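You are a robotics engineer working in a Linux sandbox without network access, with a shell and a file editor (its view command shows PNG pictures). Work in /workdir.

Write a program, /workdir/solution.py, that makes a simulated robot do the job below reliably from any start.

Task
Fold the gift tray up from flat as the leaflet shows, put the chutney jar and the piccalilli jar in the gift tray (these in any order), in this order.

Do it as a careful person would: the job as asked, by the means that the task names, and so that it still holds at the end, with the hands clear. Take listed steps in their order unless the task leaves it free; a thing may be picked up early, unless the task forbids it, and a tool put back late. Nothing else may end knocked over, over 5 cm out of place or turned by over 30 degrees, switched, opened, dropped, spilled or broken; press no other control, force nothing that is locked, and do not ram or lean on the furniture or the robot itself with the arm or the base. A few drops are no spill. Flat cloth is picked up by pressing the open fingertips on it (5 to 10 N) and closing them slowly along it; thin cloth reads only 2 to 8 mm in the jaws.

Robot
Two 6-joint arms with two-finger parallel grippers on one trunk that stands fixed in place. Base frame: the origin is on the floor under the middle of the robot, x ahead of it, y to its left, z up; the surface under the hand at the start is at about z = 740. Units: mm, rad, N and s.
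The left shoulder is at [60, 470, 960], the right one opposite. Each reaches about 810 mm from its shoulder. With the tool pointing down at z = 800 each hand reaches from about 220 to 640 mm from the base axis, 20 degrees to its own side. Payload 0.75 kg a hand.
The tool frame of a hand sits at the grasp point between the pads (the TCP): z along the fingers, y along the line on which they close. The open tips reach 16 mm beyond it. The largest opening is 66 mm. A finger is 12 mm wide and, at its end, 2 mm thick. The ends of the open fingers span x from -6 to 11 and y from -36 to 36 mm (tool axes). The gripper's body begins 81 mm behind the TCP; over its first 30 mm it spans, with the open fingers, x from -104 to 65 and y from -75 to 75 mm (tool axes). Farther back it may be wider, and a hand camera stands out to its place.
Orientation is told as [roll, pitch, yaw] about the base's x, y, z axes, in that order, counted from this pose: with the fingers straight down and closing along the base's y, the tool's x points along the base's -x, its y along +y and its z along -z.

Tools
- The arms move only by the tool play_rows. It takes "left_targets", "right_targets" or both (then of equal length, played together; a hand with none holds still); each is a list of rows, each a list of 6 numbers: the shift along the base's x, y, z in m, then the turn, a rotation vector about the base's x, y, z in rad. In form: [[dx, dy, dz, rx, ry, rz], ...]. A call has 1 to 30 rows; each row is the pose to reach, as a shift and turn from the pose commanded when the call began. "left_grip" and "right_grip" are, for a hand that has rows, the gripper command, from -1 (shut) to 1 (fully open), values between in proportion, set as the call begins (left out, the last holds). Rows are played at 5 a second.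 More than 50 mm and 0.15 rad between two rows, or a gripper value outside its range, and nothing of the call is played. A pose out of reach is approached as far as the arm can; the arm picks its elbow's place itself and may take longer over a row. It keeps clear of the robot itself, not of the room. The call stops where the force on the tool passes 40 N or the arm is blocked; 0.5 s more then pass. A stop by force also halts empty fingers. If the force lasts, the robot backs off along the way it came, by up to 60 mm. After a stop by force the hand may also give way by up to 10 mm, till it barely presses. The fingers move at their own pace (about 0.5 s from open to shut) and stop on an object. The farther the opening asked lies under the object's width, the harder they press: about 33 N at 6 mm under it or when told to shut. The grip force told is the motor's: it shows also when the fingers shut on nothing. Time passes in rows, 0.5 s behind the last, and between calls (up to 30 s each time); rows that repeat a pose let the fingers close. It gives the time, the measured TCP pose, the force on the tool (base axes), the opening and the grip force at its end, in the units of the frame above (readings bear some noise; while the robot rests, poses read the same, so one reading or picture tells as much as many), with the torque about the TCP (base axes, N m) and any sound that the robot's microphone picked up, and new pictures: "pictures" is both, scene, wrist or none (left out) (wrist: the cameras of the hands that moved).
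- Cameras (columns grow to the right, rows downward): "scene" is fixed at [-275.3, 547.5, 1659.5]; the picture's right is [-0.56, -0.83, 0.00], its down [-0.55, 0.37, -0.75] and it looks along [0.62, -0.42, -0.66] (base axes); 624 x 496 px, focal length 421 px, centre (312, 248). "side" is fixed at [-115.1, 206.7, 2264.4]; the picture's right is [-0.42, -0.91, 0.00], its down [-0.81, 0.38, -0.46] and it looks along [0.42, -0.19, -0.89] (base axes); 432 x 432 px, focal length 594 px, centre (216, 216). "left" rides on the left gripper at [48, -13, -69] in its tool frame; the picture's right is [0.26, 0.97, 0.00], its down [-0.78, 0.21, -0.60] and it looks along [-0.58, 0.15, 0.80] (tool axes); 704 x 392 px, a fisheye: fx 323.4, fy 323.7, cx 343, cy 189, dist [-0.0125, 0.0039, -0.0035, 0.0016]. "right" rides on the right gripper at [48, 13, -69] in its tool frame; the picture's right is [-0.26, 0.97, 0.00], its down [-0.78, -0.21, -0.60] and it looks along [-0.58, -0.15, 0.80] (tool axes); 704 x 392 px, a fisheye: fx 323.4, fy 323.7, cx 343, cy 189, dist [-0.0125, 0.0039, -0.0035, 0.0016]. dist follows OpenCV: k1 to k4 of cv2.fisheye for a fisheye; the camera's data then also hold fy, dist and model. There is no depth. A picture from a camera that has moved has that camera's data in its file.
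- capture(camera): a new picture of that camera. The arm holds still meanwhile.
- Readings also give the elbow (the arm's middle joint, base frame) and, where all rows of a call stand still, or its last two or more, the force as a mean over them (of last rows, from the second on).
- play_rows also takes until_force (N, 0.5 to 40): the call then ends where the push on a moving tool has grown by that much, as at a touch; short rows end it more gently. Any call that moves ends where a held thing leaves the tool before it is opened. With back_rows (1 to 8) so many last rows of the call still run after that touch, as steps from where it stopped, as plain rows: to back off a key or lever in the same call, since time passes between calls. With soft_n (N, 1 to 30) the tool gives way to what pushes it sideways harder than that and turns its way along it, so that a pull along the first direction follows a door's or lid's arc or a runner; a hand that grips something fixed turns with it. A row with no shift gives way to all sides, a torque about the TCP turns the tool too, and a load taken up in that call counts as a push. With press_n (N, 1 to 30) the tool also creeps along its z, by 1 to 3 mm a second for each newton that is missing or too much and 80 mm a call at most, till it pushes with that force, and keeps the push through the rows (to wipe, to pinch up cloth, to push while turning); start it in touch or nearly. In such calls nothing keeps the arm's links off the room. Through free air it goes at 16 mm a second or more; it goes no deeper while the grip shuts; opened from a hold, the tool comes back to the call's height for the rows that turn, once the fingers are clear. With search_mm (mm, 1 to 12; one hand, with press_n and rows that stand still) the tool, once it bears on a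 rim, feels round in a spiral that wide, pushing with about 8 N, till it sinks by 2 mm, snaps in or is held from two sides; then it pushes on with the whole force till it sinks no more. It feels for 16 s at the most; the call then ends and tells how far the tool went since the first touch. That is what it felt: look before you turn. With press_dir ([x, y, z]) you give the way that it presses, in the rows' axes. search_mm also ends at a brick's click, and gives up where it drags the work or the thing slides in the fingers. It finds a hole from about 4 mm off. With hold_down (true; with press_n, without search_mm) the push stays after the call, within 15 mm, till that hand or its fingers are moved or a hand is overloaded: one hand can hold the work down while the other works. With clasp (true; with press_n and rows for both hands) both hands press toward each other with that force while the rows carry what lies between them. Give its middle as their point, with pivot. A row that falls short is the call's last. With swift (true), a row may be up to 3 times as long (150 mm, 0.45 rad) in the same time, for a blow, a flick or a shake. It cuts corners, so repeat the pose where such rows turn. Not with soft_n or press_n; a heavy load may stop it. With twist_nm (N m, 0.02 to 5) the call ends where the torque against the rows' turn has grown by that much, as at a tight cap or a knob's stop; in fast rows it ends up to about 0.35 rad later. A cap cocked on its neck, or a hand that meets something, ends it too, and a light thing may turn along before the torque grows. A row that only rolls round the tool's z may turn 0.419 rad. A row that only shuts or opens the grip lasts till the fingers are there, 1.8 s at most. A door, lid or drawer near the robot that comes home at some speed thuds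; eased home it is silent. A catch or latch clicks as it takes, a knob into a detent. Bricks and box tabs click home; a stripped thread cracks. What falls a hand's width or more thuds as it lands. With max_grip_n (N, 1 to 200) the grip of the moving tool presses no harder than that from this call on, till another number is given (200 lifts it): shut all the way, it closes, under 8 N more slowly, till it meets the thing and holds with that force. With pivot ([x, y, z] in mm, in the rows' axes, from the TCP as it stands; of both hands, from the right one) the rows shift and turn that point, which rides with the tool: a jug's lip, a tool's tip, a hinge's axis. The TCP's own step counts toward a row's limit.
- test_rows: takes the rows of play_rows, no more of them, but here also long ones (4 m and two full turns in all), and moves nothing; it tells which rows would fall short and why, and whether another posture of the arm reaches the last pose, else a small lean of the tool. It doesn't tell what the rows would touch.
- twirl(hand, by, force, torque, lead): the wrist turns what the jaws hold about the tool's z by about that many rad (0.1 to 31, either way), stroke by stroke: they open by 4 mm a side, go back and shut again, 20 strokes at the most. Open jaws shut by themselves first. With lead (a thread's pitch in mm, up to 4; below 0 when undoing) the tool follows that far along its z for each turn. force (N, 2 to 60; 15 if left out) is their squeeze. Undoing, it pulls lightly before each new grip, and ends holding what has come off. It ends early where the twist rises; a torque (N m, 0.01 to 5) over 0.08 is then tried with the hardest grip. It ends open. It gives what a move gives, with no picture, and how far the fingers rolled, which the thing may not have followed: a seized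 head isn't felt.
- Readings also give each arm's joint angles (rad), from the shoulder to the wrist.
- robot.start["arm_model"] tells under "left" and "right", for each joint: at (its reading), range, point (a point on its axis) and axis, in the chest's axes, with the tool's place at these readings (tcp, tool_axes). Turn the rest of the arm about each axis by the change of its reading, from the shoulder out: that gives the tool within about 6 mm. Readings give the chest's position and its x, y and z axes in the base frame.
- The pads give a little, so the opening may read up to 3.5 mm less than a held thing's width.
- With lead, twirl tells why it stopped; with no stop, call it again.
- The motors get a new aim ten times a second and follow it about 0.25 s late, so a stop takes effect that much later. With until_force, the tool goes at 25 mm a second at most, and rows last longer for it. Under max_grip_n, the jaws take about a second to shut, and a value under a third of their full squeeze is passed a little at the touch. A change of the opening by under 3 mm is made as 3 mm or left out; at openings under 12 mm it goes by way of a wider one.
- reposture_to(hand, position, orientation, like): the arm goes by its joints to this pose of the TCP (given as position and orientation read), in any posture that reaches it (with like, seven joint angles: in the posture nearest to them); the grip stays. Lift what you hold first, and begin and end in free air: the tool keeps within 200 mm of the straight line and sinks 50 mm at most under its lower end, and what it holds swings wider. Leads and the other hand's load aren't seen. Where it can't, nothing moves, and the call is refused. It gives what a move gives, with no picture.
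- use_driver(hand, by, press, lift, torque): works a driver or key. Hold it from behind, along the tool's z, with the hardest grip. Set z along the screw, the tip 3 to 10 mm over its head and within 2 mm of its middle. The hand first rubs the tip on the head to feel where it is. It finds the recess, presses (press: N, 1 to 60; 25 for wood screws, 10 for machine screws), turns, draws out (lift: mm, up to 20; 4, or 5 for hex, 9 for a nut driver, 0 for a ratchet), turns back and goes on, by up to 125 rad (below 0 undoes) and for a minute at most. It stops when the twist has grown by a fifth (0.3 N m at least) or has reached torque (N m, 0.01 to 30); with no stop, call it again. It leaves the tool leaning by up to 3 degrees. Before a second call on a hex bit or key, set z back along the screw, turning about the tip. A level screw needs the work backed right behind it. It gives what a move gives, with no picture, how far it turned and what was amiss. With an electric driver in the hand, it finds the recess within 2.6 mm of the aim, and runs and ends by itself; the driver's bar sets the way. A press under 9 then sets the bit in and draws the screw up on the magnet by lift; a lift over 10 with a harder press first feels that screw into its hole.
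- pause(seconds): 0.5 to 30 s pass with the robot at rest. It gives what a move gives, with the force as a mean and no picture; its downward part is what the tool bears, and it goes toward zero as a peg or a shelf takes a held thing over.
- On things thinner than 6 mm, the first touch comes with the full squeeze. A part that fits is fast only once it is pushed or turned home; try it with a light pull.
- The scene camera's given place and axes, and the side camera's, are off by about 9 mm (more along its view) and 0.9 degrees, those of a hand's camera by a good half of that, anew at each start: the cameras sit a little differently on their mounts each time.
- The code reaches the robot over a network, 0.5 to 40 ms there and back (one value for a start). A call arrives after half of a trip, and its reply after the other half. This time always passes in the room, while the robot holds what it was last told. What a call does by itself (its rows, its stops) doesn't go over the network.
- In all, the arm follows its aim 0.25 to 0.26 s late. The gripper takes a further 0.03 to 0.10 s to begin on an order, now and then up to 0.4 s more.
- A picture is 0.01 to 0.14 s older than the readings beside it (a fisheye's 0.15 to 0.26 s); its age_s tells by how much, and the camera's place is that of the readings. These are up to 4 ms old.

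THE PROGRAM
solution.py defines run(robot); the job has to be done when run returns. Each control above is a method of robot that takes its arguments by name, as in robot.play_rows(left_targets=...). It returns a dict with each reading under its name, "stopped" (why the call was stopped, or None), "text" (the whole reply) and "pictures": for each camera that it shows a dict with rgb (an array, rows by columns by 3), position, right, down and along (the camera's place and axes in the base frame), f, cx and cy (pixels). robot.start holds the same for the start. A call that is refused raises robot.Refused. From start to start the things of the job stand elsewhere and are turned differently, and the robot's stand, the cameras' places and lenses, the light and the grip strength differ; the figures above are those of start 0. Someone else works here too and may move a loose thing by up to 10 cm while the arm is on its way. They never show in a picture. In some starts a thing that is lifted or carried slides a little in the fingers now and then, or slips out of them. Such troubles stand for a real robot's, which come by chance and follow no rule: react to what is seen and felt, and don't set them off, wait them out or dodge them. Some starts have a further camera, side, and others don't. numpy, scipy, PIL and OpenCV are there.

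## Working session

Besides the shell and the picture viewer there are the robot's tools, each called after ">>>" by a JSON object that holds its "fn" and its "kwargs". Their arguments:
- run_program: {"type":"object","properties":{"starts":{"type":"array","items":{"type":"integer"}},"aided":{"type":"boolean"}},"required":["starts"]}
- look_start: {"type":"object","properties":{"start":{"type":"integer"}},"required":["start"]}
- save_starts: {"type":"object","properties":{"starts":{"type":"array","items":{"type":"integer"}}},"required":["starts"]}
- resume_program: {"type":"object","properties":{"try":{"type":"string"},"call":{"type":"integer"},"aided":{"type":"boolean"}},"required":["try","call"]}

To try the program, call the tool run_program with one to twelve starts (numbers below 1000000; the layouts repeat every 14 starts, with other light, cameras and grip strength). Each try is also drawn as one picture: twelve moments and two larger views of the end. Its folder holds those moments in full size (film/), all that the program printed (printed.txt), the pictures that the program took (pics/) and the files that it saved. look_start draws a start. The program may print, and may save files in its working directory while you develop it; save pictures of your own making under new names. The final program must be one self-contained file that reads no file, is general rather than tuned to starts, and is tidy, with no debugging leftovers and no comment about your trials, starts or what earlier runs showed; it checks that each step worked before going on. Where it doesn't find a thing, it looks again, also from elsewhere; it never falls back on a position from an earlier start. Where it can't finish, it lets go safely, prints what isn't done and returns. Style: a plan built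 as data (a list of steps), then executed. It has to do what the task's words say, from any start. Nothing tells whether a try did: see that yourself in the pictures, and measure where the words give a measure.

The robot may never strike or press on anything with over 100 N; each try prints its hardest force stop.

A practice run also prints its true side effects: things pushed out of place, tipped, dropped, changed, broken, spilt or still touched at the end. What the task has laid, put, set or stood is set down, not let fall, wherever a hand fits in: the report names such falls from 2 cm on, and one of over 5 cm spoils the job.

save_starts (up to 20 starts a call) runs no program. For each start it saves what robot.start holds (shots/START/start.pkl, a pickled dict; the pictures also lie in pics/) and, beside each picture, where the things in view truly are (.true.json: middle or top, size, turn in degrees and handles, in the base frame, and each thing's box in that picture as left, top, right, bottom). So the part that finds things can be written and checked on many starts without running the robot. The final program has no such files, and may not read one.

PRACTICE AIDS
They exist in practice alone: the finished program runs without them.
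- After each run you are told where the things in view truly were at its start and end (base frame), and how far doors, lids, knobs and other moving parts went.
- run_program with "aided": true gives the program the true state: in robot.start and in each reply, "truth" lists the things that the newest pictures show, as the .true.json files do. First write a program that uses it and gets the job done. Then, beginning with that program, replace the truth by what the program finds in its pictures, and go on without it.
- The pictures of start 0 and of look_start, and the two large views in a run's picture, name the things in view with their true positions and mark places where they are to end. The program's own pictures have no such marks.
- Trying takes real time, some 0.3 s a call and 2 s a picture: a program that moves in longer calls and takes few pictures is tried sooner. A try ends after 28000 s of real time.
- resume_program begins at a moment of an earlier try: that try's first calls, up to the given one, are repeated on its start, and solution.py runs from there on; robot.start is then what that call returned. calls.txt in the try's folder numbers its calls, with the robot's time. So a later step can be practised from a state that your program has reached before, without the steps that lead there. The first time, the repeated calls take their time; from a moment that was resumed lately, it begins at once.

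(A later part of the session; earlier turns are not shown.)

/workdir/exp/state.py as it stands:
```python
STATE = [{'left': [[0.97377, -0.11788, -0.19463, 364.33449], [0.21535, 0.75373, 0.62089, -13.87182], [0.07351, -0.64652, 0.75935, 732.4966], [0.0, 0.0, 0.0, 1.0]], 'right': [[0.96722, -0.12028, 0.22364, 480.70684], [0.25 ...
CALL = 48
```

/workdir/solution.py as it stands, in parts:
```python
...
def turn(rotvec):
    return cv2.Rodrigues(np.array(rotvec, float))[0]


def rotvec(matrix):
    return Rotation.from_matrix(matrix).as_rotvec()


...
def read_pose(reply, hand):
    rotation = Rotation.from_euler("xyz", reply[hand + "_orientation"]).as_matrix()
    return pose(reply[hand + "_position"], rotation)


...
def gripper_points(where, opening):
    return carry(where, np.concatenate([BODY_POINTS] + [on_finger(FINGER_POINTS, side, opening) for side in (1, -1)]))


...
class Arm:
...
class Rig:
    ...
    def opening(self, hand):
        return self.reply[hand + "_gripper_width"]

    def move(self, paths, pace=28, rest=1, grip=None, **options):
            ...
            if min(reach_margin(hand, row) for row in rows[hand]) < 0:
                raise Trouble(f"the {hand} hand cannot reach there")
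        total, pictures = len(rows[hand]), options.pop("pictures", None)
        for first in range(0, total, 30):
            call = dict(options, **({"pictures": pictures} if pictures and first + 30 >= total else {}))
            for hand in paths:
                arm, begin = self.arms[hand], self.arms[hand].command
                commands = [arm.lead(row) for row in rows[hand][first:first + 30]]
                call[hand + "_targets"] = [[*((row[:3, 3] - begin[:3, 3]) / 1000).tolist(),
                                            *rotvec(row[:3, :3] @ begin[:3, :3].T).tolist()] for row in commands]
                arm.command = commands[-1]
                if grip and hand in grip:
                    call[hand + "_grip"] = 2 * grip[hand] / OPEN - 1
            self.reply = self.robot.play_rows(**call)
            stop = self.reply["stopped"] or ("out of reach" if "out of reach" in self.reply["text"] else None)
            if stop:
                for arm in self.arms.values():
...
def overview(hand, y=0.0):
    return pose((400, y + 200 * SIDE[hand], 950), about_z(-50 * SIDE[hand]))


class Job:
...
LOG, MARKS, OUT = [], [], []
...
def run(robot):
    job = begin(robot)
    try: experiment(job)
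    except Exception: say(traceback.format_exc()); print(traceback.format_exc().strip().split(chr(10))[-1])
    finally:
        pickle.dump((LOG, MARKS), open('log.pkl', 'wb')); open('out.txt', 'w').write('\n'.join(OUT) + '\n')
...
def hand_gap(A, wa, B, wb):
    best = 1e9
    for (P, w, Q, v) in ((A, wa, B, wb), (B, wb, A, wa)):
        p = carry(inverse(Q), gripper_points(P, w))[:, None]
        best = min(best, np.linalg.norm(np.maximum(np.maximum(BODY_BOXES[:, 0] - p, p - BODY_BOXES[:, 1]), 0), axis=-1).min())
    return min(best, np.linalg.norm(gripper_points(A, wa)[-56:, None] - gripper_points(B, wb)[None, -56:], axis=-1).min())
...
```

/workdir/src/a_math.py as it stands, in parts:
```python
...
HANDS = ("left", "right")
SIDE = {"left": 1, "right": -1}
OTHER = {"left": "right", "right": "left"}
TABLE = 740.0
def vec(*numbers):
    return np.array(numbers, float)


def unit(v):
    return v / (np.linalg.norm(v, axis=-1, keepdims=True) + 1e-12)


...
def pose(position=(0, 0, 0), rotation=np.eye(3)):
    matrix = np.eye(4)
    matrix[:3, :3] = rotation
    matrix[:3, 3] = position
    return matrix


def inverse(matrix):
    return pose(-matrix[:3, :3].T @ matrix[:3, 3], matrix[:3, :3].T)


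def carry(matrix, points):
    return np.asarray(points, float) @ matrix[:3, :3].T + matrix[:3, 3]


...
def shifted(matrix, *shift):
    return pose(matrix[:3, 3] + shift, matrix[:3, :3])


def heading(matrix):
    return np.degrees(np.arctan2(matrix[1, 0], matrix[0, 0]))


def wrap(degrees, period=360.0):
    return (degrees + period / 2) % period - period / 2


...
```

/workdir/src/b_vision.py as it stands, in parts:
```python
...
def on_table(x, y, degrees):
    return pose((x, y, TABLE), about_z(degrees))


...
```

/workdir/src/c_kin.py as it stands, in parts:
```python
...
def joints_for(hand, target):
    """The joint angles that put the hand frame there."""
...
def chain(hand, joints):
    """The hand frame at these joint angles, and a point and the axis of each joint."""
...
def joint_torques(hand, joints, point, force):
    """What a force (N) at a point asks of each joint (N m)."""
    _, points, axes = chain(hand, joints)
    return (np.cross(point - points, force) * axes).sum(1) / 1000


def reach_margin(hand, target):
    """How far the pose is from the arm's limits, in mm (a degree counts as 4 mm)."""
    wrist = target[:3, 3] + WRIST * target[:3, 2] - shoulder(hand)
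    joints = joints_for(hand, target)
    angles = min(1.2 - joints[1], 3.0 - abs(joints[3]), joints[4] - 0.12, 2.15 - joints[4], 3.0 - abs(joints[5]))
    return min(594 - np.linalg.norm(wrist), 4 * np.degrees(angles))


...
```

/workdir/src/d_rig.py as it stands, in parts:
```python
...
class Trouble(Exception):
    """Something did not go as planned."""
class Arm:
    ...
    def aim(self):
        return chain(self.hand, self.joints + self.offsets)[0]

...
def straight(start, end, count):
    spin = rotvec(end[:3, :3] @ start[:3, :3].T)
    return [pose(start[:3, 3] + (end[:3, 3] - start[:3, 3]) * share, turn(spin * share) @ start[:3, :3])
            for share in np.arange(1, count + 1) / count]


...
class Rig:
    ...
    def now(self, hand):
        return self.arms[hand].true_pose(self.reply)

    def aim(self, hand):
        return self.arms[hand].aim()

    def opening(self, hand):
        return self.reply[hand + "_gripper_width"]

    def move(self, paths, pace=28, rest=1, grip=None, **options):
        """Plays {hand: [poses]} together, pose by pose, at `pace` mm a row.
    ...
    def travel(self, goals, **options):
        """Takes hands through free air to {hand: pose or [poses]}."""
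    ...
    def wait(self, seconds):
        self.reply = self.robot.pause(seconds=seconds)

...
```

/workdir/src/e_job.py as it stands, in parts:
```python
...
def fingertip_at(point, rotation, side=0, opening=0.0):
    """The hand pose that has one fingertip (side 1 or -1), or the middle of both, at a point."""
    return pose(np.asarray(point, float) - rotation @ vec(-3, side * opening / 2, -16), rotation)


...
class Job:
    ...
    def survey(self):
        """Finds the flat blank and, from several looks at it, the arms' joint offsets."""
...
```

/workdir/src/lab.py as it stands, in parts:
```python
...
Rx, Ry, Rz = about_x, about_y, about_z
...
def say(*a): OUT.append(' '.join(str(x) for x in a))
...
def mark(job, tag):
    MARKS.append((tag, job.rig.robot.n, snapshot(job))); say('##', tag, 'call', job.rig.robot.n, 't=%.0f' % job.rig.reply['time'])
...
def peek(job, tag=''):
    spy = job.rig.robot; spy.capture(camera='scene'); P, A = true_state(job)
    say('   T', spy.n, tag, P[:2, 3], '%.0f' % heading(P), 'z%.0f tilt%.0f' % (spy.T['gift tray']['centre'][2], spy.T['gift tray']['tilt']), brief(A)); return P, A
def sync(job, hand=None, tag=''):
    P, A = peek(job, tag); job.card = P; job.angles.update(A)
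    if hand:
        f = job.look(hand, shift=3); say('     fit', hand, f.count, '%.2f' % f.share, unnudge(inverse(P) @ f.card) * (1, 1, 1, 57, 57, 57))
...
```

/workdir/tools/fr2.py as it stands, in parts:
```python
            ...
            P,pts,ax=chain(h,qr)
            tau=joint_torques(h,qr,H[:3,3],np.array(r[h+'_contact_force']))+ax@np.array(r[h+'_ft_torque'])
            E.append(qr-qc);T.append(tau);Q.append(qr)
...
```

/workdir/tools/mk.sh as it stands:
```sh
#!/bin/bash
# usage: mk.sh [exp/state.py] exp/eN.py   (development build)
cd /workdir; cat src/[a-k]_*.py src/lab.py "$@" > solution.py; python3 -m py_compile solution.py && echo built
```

```bash
cd /workdir
cat > exp/d3.py <<'E'
STIFFNESS = vec(43, 265, 227, 10.4, 37.1, 10.4)
def pressing(hand, target, force, point):
    joints = joints_for(hand, target)
    return chain(hand, joints + joint_torques(hand, joints, point, np.asarray(force, float)) / STIFFNESS)[0]
def station(job, hand, axis):
    k = min((axis, axis + 180), key=lambda k: abs(wrap(heading(job.card) + k - 90 * SIDE[hand])))
    return job.card @ pose((0, 0, 0), Rz(k)), (1 if k < 180 else -1)
def at(F, hand, x, y, z, tilt, w=0, finger=1, lean=0, force=None):
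    s = SIDE[hand]; P = F @ fingertip_at((x, -s * y, z), Ry(tilt) @ Rz(-90 * s) @ Ry(-lean), finger * s, w)
    return P if force is None else pressing(hand, P, F[:3, :3] @ (vec(*force) * (1, -s, 1)), carry(F, (x, -s * y, z)))
def tip(job, F, h, finger=1): return carry(inverse(F) @ job.rig.now(h), vec(-3, finger * SIDE[h] * job.rig.opening(h) / 2, -16)) * (1, -SIDE[h], 1)
def show(job, tag, F, h):
    r = job.rig.reply; R = (inverse(F) @ job.rig.now(h))
    say('  ', job.rig.robot.n, tag, h[0], 'out', tip(job, F, h), 'in', tip(job, F, h, -1), 'w %.1f g %.0f' % (job.rig.opening(h), r[h + '_grasp_force']), 'F', (F[:3, :3].T @ r[h + '_contact_force']).round(),
        ' '.join(l for l in r['text'].split('\n') if 'sound' in l or 'click' in l or 'hear' in l))
def polar(c, r, a): return c + r * np.cos(np.radians(a)), 1 + r * np.sin(np.radians(a))
def park(job, **kw):
    job.rig.travel({h: pose((390, 150 * s, 900), Rz(-70 * s) @ Ry(-20)) for h, s in SIDE.items()}, grip=dict.fromkeys(HANDS, 66), pictures='wrist')
def aside(hand): s = SIDE[hand]; return pose((380, 200 * s, 900), Rz(-85 * s) @ Ry(-25))
def drag(job, goal):
    rig = job.rig
    for stroke in range(6):
        c0 = job.card[:2, 3]; shift = vec(*goal[:2]) - c0; spin = wrap(goal[2] - heading(job.card), 180)
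        if np.linalg.norm(shift) < 12 and abs(spin) < 6: break
        spin = np.clip(spin, -48, 48); N = 8
        def spot(h, u): return np.append(c0 + shift * u + 88 * SIDE[h] * Rz(90 + spin * (u - .5))[:2, 0], TABLE + 2)
        def P(h, u, z=0, f=None):
            T = fingertip_at(spot(h, u) + (0, 0, z), Rz(-60 * SIDE[h]) @ Ry(-18))
            return T if f is None else pressing(h, T, f, spot(h, u))
        rig.travel({h: [P(h, 0, 60), P(h, 0, 12)] for h in HANDS}, grip=dict.fromkeys(HANDS, 0))
        rig.move({h: [P(h, 0), P(h, 0, 0, (0, 0, -N))] for h in HANDS}, pace=8, rest=0)
        tp = lambda h: carry(rig.now(h), vec(-3, 0, -16))
        say('  planted', *[tp(h) - spot(h, 0) for h in HANDS], *[rig.reply[h + '_contact_force'].round() for h in HANDS]); before = {h: carry(inverse(job.card), tp(h)) for h in HANDS}
        pull = lambda h, u: unit(spot(h, u + .01) - spot(h, u)) * .4 * N - (0, 0, N)
        rig.move({h: [P(h, u, 0, pull(h, u)) for u in np.linspace(0, 1, 7)] for h in HANDS}, pace=14, rest=1)
        say('  dragged', *[tp(h) - spot(h, 1) for h in HANDS], *[rig.reply[h + '_contact_force'].round() for h in HANDS]); C = peek(job)[0]
        say('    slip', *[carry(inverse(C), tp(h)) - before[h] for h in HANDS])
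        rig.move({h: [shifted(rig.now(h), 0, 0, z) for z in (0, 40)] for h in HANDS}, pace=20, rest=0); sync(job, None, 'stroke')
def pinch(job, hand, kind):
    rig = job.rig; axis, edge, y, name = (90, 108, -50, 'wall') if kind == 'wall' else (0, 193.1, 0, 'flap'); N, G = 17, 13
    F, sign = station(job, hand, axis); xi = edge + 3 - 66
    for attempt in range(3):
        rig.travel({OTHER[hand]: aside(OTHER[hand]), hand: [at(F, hand, xi, y, 80, 0, 66, -1), at(F, hand, xi, y, 22, 2, 66, -1)]}, grip={hand: 66}, max_grip_n=200, pictures='wrist')
        sync(job, hand); F, sign = station(job, hand, axis)
        P = lambda x, t, w, n, z=2: at(F, hand, x, y, z, t, w, -1, force=(0, 0, -n))
        rig.move({hand: [P(xi, 2, 66, 0, 8), P(xi, 2, 66, 0), P(xi, 2, 66, N)]}, pace=6, rest=1); show(job, 'down', F, hand)
        rig.move({hand: [P(xi, 2, 66, N)]}, grip={hand: 0}, max_grip_n=G, rest=3); show(job, 'shut', F, hand)
        w = rig.opening(hand); x = tip(job, F, hand, -1)[0]
        last = min(t for t in (-20, -25, -30, -35, -40) if reach_margin(hand, P(x, t, w, N)) > 4)
        rig.move({hand: [P(x, t, w, N) for t in (0, -2, -5, -10, -16, last)]}, rest=3); show(job, 't%d' % last, F, hand); peek(job)
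        good = rig.opening(hand) > 46
        rig.move({hand: [P(x, last, w, 0), P(x, last, w, 0, 10), P(x, last, w, 0, 30), P(x, -10, w, 0, 70)]}, grip={hand: 66}, max_grip_n=200, pace=15); sync(job, None, 'free')
        if good: return
    raise Trouble('pinch failed')
def hold(job, hand, axis, hx, hy, lean, spot, N=15):
    rig, other = job.rig, OTHER[hand]; F, sign = station(job, hand, axis)
    H = lambda z, n=0: pressing(other, at(F, hand, hx, hy, z, -lean), (0, 0, -n), carry(F, (hx, -SIDE[hand] * hy, z)))
    rig.travel({other: H(80), hand: at(F, hand, *spot)}, grip={other: 0, hand: 66})
    rig.move({other: [H(14)]}, rest=0)
    rig.move({other: [H(2), H(2, N)]}, pace=6, pictures='wrist')
    sync(job, hand, 'held'); say('   holder', tip(job, F, other, 0) * (1, -1, 1), rig.reply[other + '_contact_force'].round())
    return station(job, hand, axis)
def release(job, hand):
    rig = job.rig; rig.move({hand: [shifted(rig.now(hand), 0, 0, z) for z in (0, 15, 75)]}, pace=20)
def overbend(job, hand, dwell):
    rig = job.rig
    F, sign = hold(job, hand, 90, 3, -32, 15, (128, 32, 45, 48, 66))
    def P(r, a, load=0):
        x, z = polar(56, r, a); f = load * (0.45 * a + 5.5) / 68.5
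        return at(F, hand, x, 32, z, 48, 34, force=(-f * np.sin(np.radians(a)), 0, f * np.cos(np.radians(a))))
    rig.move({hand: [P(68, 15), P(64, 3.5)]}, grip={hand: 34}, pace=12, rest=1); show(job, 'low', F, hand)
    rig.move({hand: [P(44, 6)] + [P(42, a, 5) for a in (15, 30, 50, 70, 90, 110, 130, 143)]}, pace=10, rest=2)
    show(job, 'over aim %s' % vec(*polar(56, 42, 143)), F, hand); peek(job, 'overbent')
    for t in dwell: rig.wait(t)
    peek(job, 'dwelt'); say('   holder', tip(job, F, OTHER[hand], 0) * (1, -1, 1))
    rig.move({hand: [P(44, 110, 2), P(50, 85), P(65, 65), P(110, 60)]}, pace=15); release(job, OTHER[hand]); sync(job, None, 'free')
def carry_tray(job, goal):
    rig = job.rig; hand = 'left' if job.card[1, 3] > -20 else 'right'; s = SIDE[hand]
    F, side = station(job, hand, 90)
    G = lambda z: at(F, hand, 56, 0, z, 0)
    rig.travel({hand: G(85), OTHER[hand]: aside(OTHER[hand])}, grip={hand: 40}, pictures='wrist'); sync(job, hand); F, side = station(job, hand, 90)
    rig.move({hand: [G(65), G(25)]}, pace=15); say('grip', rig.grip(hand, 0, rest=3)); peek(job, 'gripped')
    grip = inverse(F) @ rig.aim(hand); end = on_table(*goal, 180)
    rig.move({hand: [shifted(p @ grip, 0, 0, 3) for p in straight(F, end, 8)] + [end @ grip]}, pace=15, rest=2); peek(job, 'carried')
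    rig.grip(hand, 30, rest=1); rig.move({hand: [shifted(rig.aim(hand), 0, 0, 60)]}); park(job); sync(job, hand, 'set down')
def ears(job, hand):
    rig = job.rig
    F, e = hold(job, hand, 0, -25, 0, 18, (150, 0, 75, 35, 66))
    for sy in (1, -1):
        W = lambda x, y, z: at(F, hand, x, sy * y, z, 35)
        arc = lambda a, r=42: W(83.4 + r * np.cos(np.radians(a)), 56 - r * np.sin(np.radians(a)), 25)
        rig.travel({hand: [W(118, 86, 70), W(118, 86, 25)]}, grip={hand: 0})
        stop = rig.move({hand: [arc(a) for a in (-20, 0, 20, 40, 60, 80, 100, 120, 135, 152)]}, pace=15, rest=2); show(job, 'ear', F, hand); peek(job, 'swept')
        rig.move({hand: [arc(a) for a in (120, 90, 60)] + [W(115, 20, 70)]}, pace=20); peek(job, 'ear free')
    release(job, OTHER[hand])
def raise_end(job, hand):
    rig = job.rig
    F, e = hold(job, hand, 0, -15, 0, 18, (215, 0, 60, 42, 66))
    T = lambda x, z: at(F, hand, x, 0, z, 42, 66)
    rig.move({hand: [T(212, 20), T(208, 5)]}, pace=15, rest=1); show(job, 'low', F, hand)
    rig.move({hand: [T(180, 6)] + [T(*polar(85.7, r, a)) for r, a in ((88, 15), (78, 30), (62, 45), (52, 60), (44, 75), (42, 88))]}, pace=10, rest=3, pictures='wrist'); show(job, 'end up', F, hand); peek(job, 'end up')
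    rig.move({hand: [T(125, 35), T(175, 35), T(225, 40)]}, pace=20, pictures='wrist'); sync(job, hand, 'end free')
def roll_end(job, hand):
    rig, other = job.rig, OTHER[hand]; F, e = station(job, hand, 0)
    T = lambda x, z, t, w=44: at(F, hand, x, 0, z, t, w)
    rig.travel({hand: T(215, 25, 48)}, grip={hand: 44})
    rig.move({hand: [T(150, 27, 50), T(110, 36, 52)]}, pace=12, rest=0); peek(job, 'roll 1')
    rig.move({hand: [T(88, 36, 52), T(86, 36, 35)]}, pace=6, rest=1, pictures='wrist'); show(job, 'roll', F, hand); peek(job, 'roll 2')
    release(job, other); rig.travel({other: pose((390, 150 * SIDE[other], 860), Rz(-85 * SIDE[other]) @ Ry(-30))}, grip={other: 66}, pictures='wrist'); peek(job, 'holder off')
    rig.move({hand: [T(88, 36, 18), T(89, 34, 0)]}, pace=6, rest=1); peek(job, 'roll 3')
    for w, z in ((34, 25), (22, 16), (10, 14)):
        rig.move({hand: [T(89, z, 0, w)]}, grip={hand: w}, pace=6, rest=1); show(job, 'close', F, hand); peek(job, 'w %d' % w)
    rig.grip(hand, 0, rest=4); show(job, 'pinch', F, hand); peek(job, 'pinched')
    rig.grip(hand, 30, rest=2); rig.move({hand: [shifted(rig.aim(hand), 0, 0, 70)]}); park(job); sync(job, hand, 'rolled')
E
cat > exp/e14.py <<'E'
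def experiment(job):
    job.survey(); peek(job); mark(job, 'survey')
    drag(job, (370, 0, 0)); park(job); mark(job, 'dragged')
    for hand in ('right', 'left'): pinch(job, hand, 'wall')
    mark(job, 'pinched')
    for hand, dwell in (('right', [10]), ('left', [30])): overbend(job, hand, dwell)
    mark(job, 'walls')
    carry_tray(job, (350, 0)); mark(job, 'carried')
    for hand in ('right', 'left'): pinch(job, hand, 'end')
    mark(job, 'flaps')
    for hand in ('right', 'left'): ears(job, hand)
    park(job); sync(job, 'left'); mark(job, 'ears')
    raise_end(job, 'right'); mark(job, 'raised')
    roll_end(job, 'right'); mark(job, 'rolled')
E
cat > tools/o.sh <<'E'
#!/bin/bash
# usage: o.sh RUNPREFIX [from-tag [to-tag]]
for d in /workdir/runs/$1*; do echo "#### $(basename $d)"; grep -v '^  File\|^    [~^]\|^    [a-z_]* *[=(.]\|^Trace' $d/out.txt | sed -n "/^## ${2:-survey}/,/^## ${3:-zzz}/p" | sed 's/ z741 tilt0//; s/  */ /g; s/\[ /[/g; s/ \]/]/g' | cut -c1-${W:-170}; done
E
chmod +x tools/o.sh; tools/mk.sh exp/d3.py exp/e14.py
```

```text
built
```

>>> {"fn": "run_program", "kwargs": {"starts": [2,11], "aided": true}}

```text
start 2: the program ran to its end; ended at 17 s after 7 calls; force stops 0; side effects: gifttray is still touched; gifttray right side is still touched; gifttray left side is still touched; picture: runs/020_start2/film.png
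truly, at the start (base frame, mm): gift tray middle [474.0, 33.0, 741.0], turned 91.0 degrees; chutney jar middle [283.0, 237.0, 762.0], turned -19.0 degrees; gift tray inside top [470.0, 33.0, 742.0], turned 91.0 degrees; piccalilli jar middle [439.0, -322.0, 762.0], turned -104.0 degrees; gift tray left back ear middle [395.0, -76.0, 741.0], turned to 0.0 degrees (shut 90.0, open 0.0); gift tray left inner wall middle [477.0, -135.0, 741.0], turned to -0.0 degrees (shut 90.0, open 0.0); gift tray left wall top middle [477.0, -107.0, 741.0], turned to -0.0 degrees (shut 90.0, open 0.0); gift tray left outer wall middle [476.0, -79.0, 741.0], turned to 0.0 degrees (shut 90.0, open 0.0); gift tray back wall middle [392.0, 32.0, 741.0], turned to -0.0 degrees (shut 90.0, open 0.0); gift tray left front ear middle [556.0, -73.0, 741.0], turned to -0.0 degrees (shut 90.0, open 0.0); gift tray right back ear middle [391.0, 139.0, 741.0], turned to -0.0 degrees (shut 90.0, open 0.0); gift tray right inner wall middle [470.0, 201.0, 741.0], turned to -0.0 degrees (shut 90.0, open 0.0); gift tray right wall top middle [471.0, 174.0, 741.0], turned to -0.0 degrees (shut 90.0, open 0.0); gift tray right outer wall middle [471.0, 145.0, 741.0], turned to 0.0 degrees (shut 90.0, open 0.0); gift tray front wall middle [556.0, 35.0, 741.0], turned to -0.0 degrees (shut 90.0, open 0.0); gift tray right front ear middle [552.0, 143.0, 741.0], turned to -0.0 degrees (shut 90.0, open 0.0)
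truly, at the end (base frame, mm): gift tray middle [474.0, 34.0, 741.0], turned 91.0 degrees; chutney jar middle [283.0, 237.0, 762.0], turned -19.0 degrees; gift tray inside top [470.0, 33.0, 742.0], turned 91.0 degrees; piccalilli jar middle [439.0, -322.0, 762.0], turned -104.0 degrees; gift tray right outer wall middle [472.0, 146.0, 741.0], turned to 0.0 degrees (shut 90.0, open 0.0); gift tray left back ear middle [396.0, -76.0, 741.0], turned to 0.0 degrees (shut 90.0, open 0.0); gift tray left outer wall middle [476.0, -78.0, 741.0], turned to 0.0 degrees (shut 90.0, open 0.0); gift tray right front ear middle [553.0, 143.0, 741.0], turned to 0.0 degrees (shut 90.0, open 0.0); gift tray right wall top middle [472.0, 174.0, 741.0], turned to 0.0 degrees (shut 90.0, open 0.0); gift tray left wall top middle [477.0, -107.0, 741.0], turned to -0.0 degrees (shut 90.0, open 0.0); gift tray right inner wall middle [471.0, 202.0, 741.0], turned to 0.0 degrees (shut 90.0, open 0.0); gift tray back wall middle [392.0, 32.0, 741.0], turned to 0.0 degrees (shut 90.0, open 0.0); gift tray left inner wall middle [477.0, -135.0, 741.0], turned to -0.0 degrees (shut 90.0, open 0.0); gift tray front wall middle [556.0, 35.0, 741.0], turned to 0.0 degrees (shut 90.0, open 0.0); gift tray right back ear middle [392.0, 140.0, 741.0], turned to 0.0 degrees (shut 90.0, open 0.0); gift tray left front ear middle [557.0, -73.0, 741.0], turned to 0.1 degrees (shut 90.0, open 0.0)
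truly, parts that move: gift tray left back ear turns from 90 (shut) to 0 (open) degrees: 0 at the start, 0 to 0 on the way, 0 at the end; gift tray left inner wall turns from 90 (shut) to 0 (open) degrees: -0 at the start, -0 to -0 on the way, -0 at the end; gift tray left wall top turns from 90 (shut) to 0 (open) degrees: -0 at the start, -0 to -0 on the way, -0 at the end; gift tray left outer wall turns from 90 (shut) to 0 (open) degrees: 0 at the start, 0 to 0 on the way, 0 at the end; gift tray back wall turns from 90 (shut) to 0 (open) degrees: -0 at the start, -0 to -0 on the way, 0 at the end; gift tray left front ear turns from 90 (shut) to 0 (open) degrees: -0 at the start, -0 to 0.1 on the way, 0.1 at the end; gift tray right back ear turns from 90 (shut) to 0 (open) degrees: -0 at the start, -0 to -0 on the way, 0 at the end; gift tray right inner wall turns from 90 (shut) to 0 (open) degrees: -0 at the start, -0 to -0 on the way, 0 at the end
AttributeError: 'list' object has no attribute 'round'. Did you mean: 'count'?

start 11: the program ran to its end; ended at 17 s after 7 calls; force stops 0; side effects: gifttray front is still touched; gifttray back is still touched; picture: runs/020_start11/film.png
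truly, at the start (base frame, mm): gift tray middle [401.0, -32.0, 741.0], turned 16.0 degrees; chutney jar middle [456.0, 213.0, 762.0], turned 161.0 degrees; gift tray inside top [400.0, -28.0, 742.0], turned 16.0 degrees; piccalilli jar middle [236.0, -280.0, 762.0], turned -87.0 degrees; gift tray front wall middle [424.0, -111.0, 741.0], turned to -0.0 degrees (shut 90.0, open 0.0); gift tray left front ear middle [320.0, -139.0, 741.0], turned to -0.0 degrees (shut 90.0, open 0.0); gift tray right front ear middle [527.0, -79.0, 741.0], turned to -0.0 degrees (shut 90.0, open 0.0); gift tray left outer wall middle [294.0, -63.0, 741.0], turned to 0.0 degrees (shut 90.0, open 0.0); gift tray left back ear middle [276.0, 16.0, 741.0], turned to 0.0 degrees (shut 90.0, open 0.0); gift tray left wall top middle [267.0, -71.0, 741.0], turned to -0.0 degrees (shut 90.0, open 0.0); gift tray back wall middle [379.0, 47.0, 741.0], turned to -0.0 degrees (shut 90.0, open 0.0); gift tray left inner wall middle [240.0, -78.0, 741.0], turned to -0.0 degrees (shut 90.0, open 0.0); gift tray right outer wall middle [509.0, -1.0, 741.0], turned to 0.0 degrees (shut 90.0, open 0.0); gift tray right wall top middle [536.0, 7.0, 741.0], turned to -0.0 degrees (shut 90.0, open 0.0); gift tray right inner wall middle [563.0, 15.0, 741.0], turned to -0.0 degrees (shut 90.0, open 0.0); gift tray right back ear middle [483.0, 76.0, 741.0], turned to -0.0 degrees (shut 90.0, open 0.0)
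truly, at the end (base frame, mm): gift tray middle [402.0, -32.0, 741.0], turned 16.0 degrees; chutney jar middle [456.0, 213.0, 762.0], turned 161.0 degrees; gift tray inside top [401.0, -28.0, 742.0], turned 16.0 degrees; piccalilli jar middle [236.0, -280.0, 762.0], turned -87.0 degrees; gift tray back wall middle [379.0, 47.0, 741.0], turned to -0.1 degrees (shut 90.0, open 0.0); gift tray front wall middle [425.0, -111.0, 741.0], turned to -0.1 degrees (shut 90.0, open 0.0); gift tray left front ear middle [321.0, -139.0, 741.0], turned to 0.2 degrees (shut 90.0, open 0.0); gift tray right back ear middle [483.0, 75.0, 741.0], turned to 0.2 degrees (shut 90.0, open 0.0); gift tray left back ear middle [276.0, 15.0, 741.0], turned to 0.2 degrees (shut 90.0, open 0.0); gift tray right front ear middle [528.0, -79.0, 741.0], turned to 0.2 degrees (shut 90.0, open 0.0); gift tray left outer wall middle [294.0, -63.0, 741.0], turned to 0.0 degrees (shut 90.0, open 0.0); gift tray right outer wall middle [510.0, -1.0, 741.0], turned to 0.0 degrees (shut 90.0, open 0.0); gift tray left wall top middle [267.0, -71.0, 741.0], turned to -0.0 degrees (shut 90.0, open 0.0); gift tray right wall top middle [537.0, 7.0, 741.0], turned to -0.0 degrees (shut 90.0, open 0.0); gift tray left inner wall middle [240.0, -79.0, 741.0], turned to -0.0 degrees (shut 90.0, open 0.0); gift tray right inner wall middle [563.0, 15.0, 741.0], turned to -0.0 degrees (shut 90.0, open 0.0)
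truly, parts that move: gift tray front wall turns from 90 (shut) to 0 (open) degrees: -0 at the start, -0.1 to -0 on the way, -0.1 at the end; gift tray left front ear turns from 90 (shut) to 0 (open) degrees: -0 at the start, -0 to 0.2 on the way, 0.2 at the end; gift tray right front ear turns from 90 (shut) to 0 (open) degrees: -0 at the start, -0 to 0.2 on the way, 0.2 at the end; gift tray left outer wall turns from 90 (shut) to 0 (open) degrees: 0 at the start, 0 to 0 on the way, 0 at the end; gift tray left back ear turns from 90 (shut) to 0 (open) degrees: 0 at the start, 0 to 0.2 on the way, 0.2 at the end; gift tray left wall top turns from 90 (shut) to 0 (open) degrees: -0 at the start, -0 to -0 on the way, -0 at the end; gift tray back wall turns from 90 (shut) to 0 (open) degrees: -0 at the start, -0.1 to -0 on the way, -0.1 at the end; gift tray left inner wall turns from 90 (shut) to 0 (open) degrees: -0 at the start, -0 to -0 on the way, -0 at the end
AttributeError: 'list' object has no attribute 'round'. Did you mean: 'count'?
```

```bash
cd /workdir && sed -i "s/rig.reply\[h + '_contact_force'\].round()/np.round(rig.reply[h + '_contact_force'])/g; s/rig.reply\[other + '_contact_force'\].round()/np.round(rig.reply[other + '_contact_force'])/g" exp/d3.py && cat > tools/dry.py <<'E'
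# dry run of solution.py (dev build) on a kinematic fake robot: dry.py x y yaw
import sys,pickle,os
src=open('/workdir/solution.py').read(); os.chdir('/tmp'); exec(src)
class Fake:
    Refused=RuntimeError
    def __init__(s):
        s.t=0; s.P={'left':pose((359,675,1020)),'right':pose((315,-161,1075))}; s.w={'left':66,'right':66}; s.start=s.rep()
    def rep(s):
        r=dict(time=s.t,stopped=None,text='',pictures={})
        for h in HANDS: r.update({h+'_position':list(s.P[h][:3,3]),h+'_orientation':list(Rotation.from_matrix(s.P[h][:3,:3]).as_euler('xyz')),h+'_contact_force':[0,0,0],h+'_ft_torque':[0,0,0],h+'_gripper_width':s.w[h],h+'_grasp_force':0})
        return r
    def play_rows(s,**k):
        for h in HANDS:
            if h+'_targets' in k:
                R=np.array(k[h+'_targets']); assert len(R)<=30; prev=np.zeros(6)
                for r in R:
                    assert np.linalg.norm(r[:3]-prev[:3])<.05 and np.linalg.norm(rotvec(turn(r[3:])@turn(prev[3:]).T))<.15,('row too long',h); prev=r
                s.P[h]=pose(s.P[h][:3,3]+R[-1,:3]*1000,turn(R[-1,3:])@s.P[h][:3,:3])
                if h+'_grip' in k: s.w[h]=(k[h+'_grip']+1)*33 if not (k.get('max_grip_n',200)<100 and k[h+'_grip']==-1) else 59
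        s.t+=len(R)*.2+.5; return s.rep()
    def pause(s,seconds): s.t+=seconds; return s.rep()
    def capture(s,camera): return s.rep()
def _survey(job):
    job.rig.travel({h:overview(h) for h in HANDS}); job.card=on_table(*map(float,sys.argv[1:4]))
    for a in job.rig.arms.values(): a.droop*=0
Job.survey=_survey; Arm.learn_droop=lambda s,r:None
def peek(job,tag=''):
    if tag=='set down': job.card=on_table(350,0,90)
    if tag=='stroke': job.card=on_table(370,0,heading(job.card)+np.clip(wrap(-heading(job.card),180),-48,48))
    return job.card,job.angles
def sync(job,hand=None,tag=''): peek(job,tag)
run(Fake()); print('\n'.join(l for l in OUT if l.startswith(('##','  !!','Trace')) or len(sys.argv)>4))
E
tools/mk.sh exp/d3.py exp/e14.py && python3 tools/dry.py 474 33 91 && python3 tools/dry.py 401 -32 16 | tail -3
```

```text
built
## survey call 2 t=8
## dragged call 11 t=28
## pinched call 21 t=54
  !! hands 5 mm apart in call 26
  !! hands 5 mm apart in call 34
## walls call 37 t=130
## carried call 44 t=150
## flaps call 54 t=176
## ears call 75 t=225
## raised call 81 t=241
## rolled call 94 t=263
## ears call 71 t=215
## raised call 77 t=230
## rolled call 90 t=253
```

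```bash
cd /workdir && cat > /tmp/t.py <<'E'
exec(open('/workdir/solution.py').read())
F=on_table(370,0,-90); hand='right'; other='left'
for hx,hy,ln,wy,t in ((3,-32,15,32,48),(3,-32,22,32,48),(-5,-32,22,32,48),(-5,-40,22,40,48),(-10,-40,25,40,48),(0,-40,28,40,48),(0,-45,20,45,48),(0,-40,20,40,52),(-10,-25,30,25,48),(-10,-45,15,45,48)):
    H=at(F,hand,hx,hy,2,-ln); g=[hand_gap(H,0,at(F,hand,polar(56,42,a)[0],wy,polar(56,42,a)[1],t,34),34) for a in (90,110,130,146)]
    p=gripper_points(H,0); q=carry(inverse(F),p); m=q[(q[:,0]<-45)&(q[:,0]>-75)]
    print(hx,hy,ln,wy,t,np.round(g),'reach',round(reach_margin(other,H)),min(round(reach_margin(hand,at(F,hand,polar(56,42,a)[0],wy,polar(56,42,a)[1],t,34))) for a in (0,90,146)),'over far wall',m[:,2].min().round())
E
python3 /tmp/t.py
```

```text
3 -32 15 32 48 [20. 11.  7.  2.] reach 90 102 over far wall 76.0
3 -32 22 32 48 [27. 19. 11. 11.] reach 98 102 over far wall 53.0
-5 -32 22 32 48 [32. 24. 14. 11.] reach 102 102 over far wall 53.0
-5 -40 22 40 48 [45. 35. 27. 22.] reach 103 99 over far wall 53.0
-10 -40 25 40 48 [51. 42. 32. 28.] reach 89 99 over far wall 36.0
0 -40 28 40 48 [49. 39. 30. 28.] reach 82 99 over far wall 47.0
0 -45 20 45 48 [47. 32. 19. 14.] reach 102 97 over far wall 54.0
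0 -40 20 40 52 [43. 34. 24. 19.] reach 100 96 over far wall 54.0
-10 -25 30 25 48 [42. 30. 22. 19.] reach 81 105 over far wall 32.0
-10 -45 15 45 48 [47. 33. 19. 12.] reach 101 97 over far wall 59.0
```

```bash
cd /workdir && sed -i "s/hold(job, hand, 90, 3, -32, 15, (128, 32, 45, 48, 66))/hold(job, hand, 90, 0, -42, 17, (128, 42, 45, 48, 66))/; s/at(F, hand, x, 32, z, 48, 34/at(F, hand, x, 42, z, 50, 34/" exp/d3.py && tools/mk.sh exp/d3.py exp/e14.py && python3 tools/dry.py 474 33 91 | grep '!!\|Trace'
```

```text
built
```

>>> {"fn": "run_program", "kwargs": {"starts": [2,11], "aided": true}}

```text
start 2: the program ran to its end; ended at 345 s after 183 calls; force stops 4, the hardest at 45 N; side effects: none; picture: runs/021_start2/film.png
truly, at the start (base frame, mm): gift tray middle [474.0, 33.0, 741.0], turned 91.0 degrees; chutney jar middle [283.0, 237.0, 762.0], turned -19.0 degrees; gift tray inside top [470.0, 33.0, 742.0], turned 91.0 degrees; piccalilli jar middle [439.0, -322.0, 762.0], turned -104.0 degrees; gift tray left back ear middle [395.0, -76.0, 741.0], turned to 0.0 degrees (shut 90.0, open 0.0); gift tray left inner wall middle [477.0, -135.0, 741.0], turned to -0.0 degrees (shut 90.0, open 0.0); gift tray left wall top middle [477.0, -107.0, 741.0], turned to -0.0 degrees (shut 90.0, open 0.0); gift tray left outer wall middle [476.0, -79.0, 741.0], turned to 0.0 degrees (shut 90.0, open 0.0); gift tray back wall middle [392.0, 32.0, 741.0], turned to -0.0 degrees (shut 90.0, open 0.0); gift tray left front ear middle [556.0, -73.0, 741.0], turned to -0.0 degrees (shut 90.0, open 0.0); gift tray right back ear middle [391.0, 139.0, 741.0], turned to -0.0 degrees (shut 90.0, open 0.0); gift tray right inner wall middle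 [470.0, 201.0, 741.0], turned to -0.0 degrees (shut 90.0, open 0.0); gift tray right wall top middle [471.0, 174.0, 741.0], turned to -0.0 degrees (shut 90.0, open 0.0); gift tray right outer wall middle [471.0, 145.0, 741.0], turned to 0.0 degrees (shut 90.0, open 0.0); gift tray front wall middle [556.0, 35.0, 741.0], turned to -0.0 degrees (shut 90.0, open 0.0); gift tray right front ear middle [552.0, 143.0, 741.0], turned to -0.0 degrees (shut 90.0, open 0.0)
truly, at the end (base frame, mm): gift tray middle [384.0, 30.0, 741.0], turned -68.0 degrees; chutney jar middle [283.0, 237.0, 762.0], turned -19.0 degrees; gift tray inside top [388.0, 31.0, 742.0], turned -68.0 degrees; piccalilli jar middle [439.0, -322.0, 762.0], turned -104.0 degrees; gift tray left back ear middle [385.0, 124.0, 769.0], turned to 80.8 degrees (shut 90.0, open 0.0); gift tray right front ear middle [370.0, -93.0, 765.0], turned to 3.6 degrees (shut 90.0, open 0.0); gift tray right inner wall middle [442.0, -111.0, 765.0], turned to 65.9 degrees (shut 90.0, open 0.0); gift tray left front ear middle [315.0, 97.0, 770.0], turned to 78.7 degrees (shut 90.0, open 0.0); gift tray left outer wall middle [341.0, 133.0, 741.0], turned to 0.1 degrees (shut 90.0, open 0.0); gift tray right wall top middle [438.0, -100.0, 741.0], turned to 0.9 degrees (shut 90.0, open 0.0); gift tray back wall middle [440.0, 53.0, 767.0], turned to 79.6 degrees (shut 90.0, open 0.0); gift tray left wall top middle [330.0, 159.0, 741.0], turned to 0.9 degrees (shut 90.0, open 0.0); gift tray left inner wall middle [320.0, 184.0, 749.0], turned to 16.6 degrees (shut 90.0, open 0.0); gift tray right outer wall middle [427.0, -74.0, 741.0], turned to 0.1 degrees (shut 90.0, open 0.0); gift tray right back ear middle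 [451.0, -37.0, 769.0], turned to 80.1 degrees (shut 90.0, open 0.0); gift tray front wall middle [327.0, 6.0, 767.0], turned to 77.7 degrees (shut 90.0, open 0.0)
truly, parts that move: gift tray left back ear turns from 90 (shut) to 0 (open) degrees: 0 at the start, -27.7 to 157.5 on the way, 80.8 at the end; gift tray left inner wall turns from 90 (shut) to 0 (open) degrees: -0 at the start, -0.7 to 42.7 on the way, 16.6 at the end; gift tray left wall top turns from 90 (shut) to 0 (open) degrees: -0 at the start, -0.1 to 1.4 on the way, 0.9 at the end; gift tray left outer wall turns from 90 (shut) to 0 (open) degrees: 0 at the start, -0.2 to 0.8 on the way, 0.1 at the end; gift tray back wall turns from 90 (shut) to 0 (open) degrees: -0 at the start, -0.1 to 149.8 on the way, 79.6 at the end; gift tray left front ear turns from 90 (shut) to 0 (open) degrees: -0 at the start, -27.7 to 152.9 on the way, 78.7 at the end; gift tray right back ear turns from 90 (shut) to 0 (open) degrees: -0 at the start, -27.7 to 157.6 on the way, 80.1 at the end; gift tray right inner wall turns from 90 (shut) to 0 (open) degrees: -0 at the start, -0 to 122.9 on the way, 65.9 at the end

start 11: the program ran to its end; ended at 285 s after 147 calls; force stops 0; side effects: none; picture: runs/021_start11/film.png
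truly, at the start (base frame, mm): gift tray middle [401.0, -32.0, 741.0], turned 16.0 degrees; chutney jar middle [456.0, 213.0, 762.0], turned 161.0 degrees; gift tray inside top [400.0, -28.0, 742.0], turned 16.0 degrees; piccalilli jar middle [236.0, -280.0, 762.0], turned -87.0 degrees; gift tray front wall middle [424.0, -111.0, 741.0], turned to -0.0 degrees (shut 90.0, open 0.0); gift tray left front ear middle [320.0, -139.0, 741.0], turned to -0.0 degrees (shut 90.0, open 0.0); gift tray right front ear middle [527.0, -79.0, 741.0], turned to -0.0 degrees (shut 90.0, open 0.0); gift tray left outer wall middle [294.0, -63.0, 741.0], turned to 0.0 degrees (shut 90.0, open 0.0); gift tray left back ear middle [276.0, 16.0, 741.0], turned to 0.0 degrees (shut 90.0, open 0.0); gift tray left wall top middle [267.0, -71.0, 741.0], turned to -0.0 degrees (shut 90.0, open 0.0); gift tray back wall middle [379.0, 47.0, 741.0], turned to -0.0 degrees (shut 90.0, open 0.0); gift tray left inner wall middle [240.0, -78.0, 741.0], turned to -0.0 degrees (shut 90.0, open 0.0); gift tray right outer wall middle [509.0, -1.0, 741.0], turned to 0.0 degrees (shut 90.0, open 0.0); gift tray right wall top middle [536.0, 7.0, 741.0], turned to -0.0 degrees (shut 90.0, open 0.0); gift tray right inner wall middle [563.0, 15.0, 741.0], turned to -0.0 degrees (shut 90.0, open 0.0); gift tray right back ear middle [483.0, 76.0, 741.0], turned to -0.0 degrees (shut 90.0, open 0.0)
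truly, at the end (base frame, mm): gift tray middle [368.0, 15.0, 741.0], turned 106.0 degrees; chutney jar middle [456.0, 213.0, 762.0], turned 161.0 degrees; gift tray inside top [364.0, 14.0, 742.0], turned 106.0 degrees; piccalilli jar middle [236.0, -280.0, 762.0], turned -87.0 degrees; gift tray left inner wall middle [410.0, -131.0, 765.0], turned to 67.7 degrees (shut 90.0, open 0.0); gift tray right front ear middle [380.0, 110.0, 770.0], turned to 80.1 degrees (shut 90.0, open 0.0); gift tray left back ear middle [341.0, -105.0, 765.0], turned to 3.0 degrees (shut 90.0, open 0.0); gift tray left wall top middle [406.0, -120.0, 741.0], turned to 1.3 degrees (shut 90.0, open 0.0); gift tray left front ear middle [429.0, -59.0, 770.0], turned to 78.2 degrees (shut 90.0, open 0.0); gift tray left outer wall middle [399.0, -92.0, 741.0], turned to 0.1 degrees (shut 90.0, open 0.0); gift tray right back ear middle [309.0, 90.0, 769.0], turned to 79.4 degrees (shut 90.0, open 0.0); gift tray right inner wall middle [322.0, 176.0, 750.0], turned to 18.6 degrees (shut 90.0, open 0.0); gift tray right outer wall middle [337.0, 123.0, 741.0], turned to 0.1 degrees (shut 90.0, open 0.0); gift tray right wall top middle [329.0, 150.0, 741.0], turned to 1.0 degrees (shut 90.0, open 0.0); gift tray front wall middle [427.0, 32.0, 766.0], turned to 77.7 degrees (shut 90.0, open 0.0); gift tray back wall middle [310.0, -1.0, 767.0], turned to 80.8 degrees (shut 90.0, open 0.0)
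truly, parts that move: gift tray front wall turns from 90 (shut) to 0 (open) degrees: -0 at the start, -0.1 to 151 on the way, 77.7 at the end; gift tray left front ear turns from 90 (shut) to 0 (open) degrees: -0 at the start, -32.8 to 155.5 on the way, 78.2 at the end; gift tray right front ear turns from 90 (shut) to 0 (open) degrees: -0 at the start, -32.8 to 156.2 on the way, 80.1 at the end; gift tray left outer wall turns from 90 (shut) to 0 (open) degrees: 0 at the start, -0.2 to 2.2 on the way, 0.1 at the end; gift tray left back ear turns from 90 (shut) to 0 (open) degrees: 0 at the start, -27.7 to 3 on the way, 3 at the end; gift tray left wall top turns from 90 (shut) to 0 (open) degrees: -0 at the start, -1.4 to 9.5 on the way, 1.3 at the end; gift tray back wall turns from 90 (shut) to 0 (open) degrees: -0 at the start, -0.1 to 149.9 on the way, 80.8 at the end; gift tray left inner wall turns from 90 (shut) to 0 (open) degrees: -0 at the start, -0 to 124.8 on the way, 67.7 at the end
```

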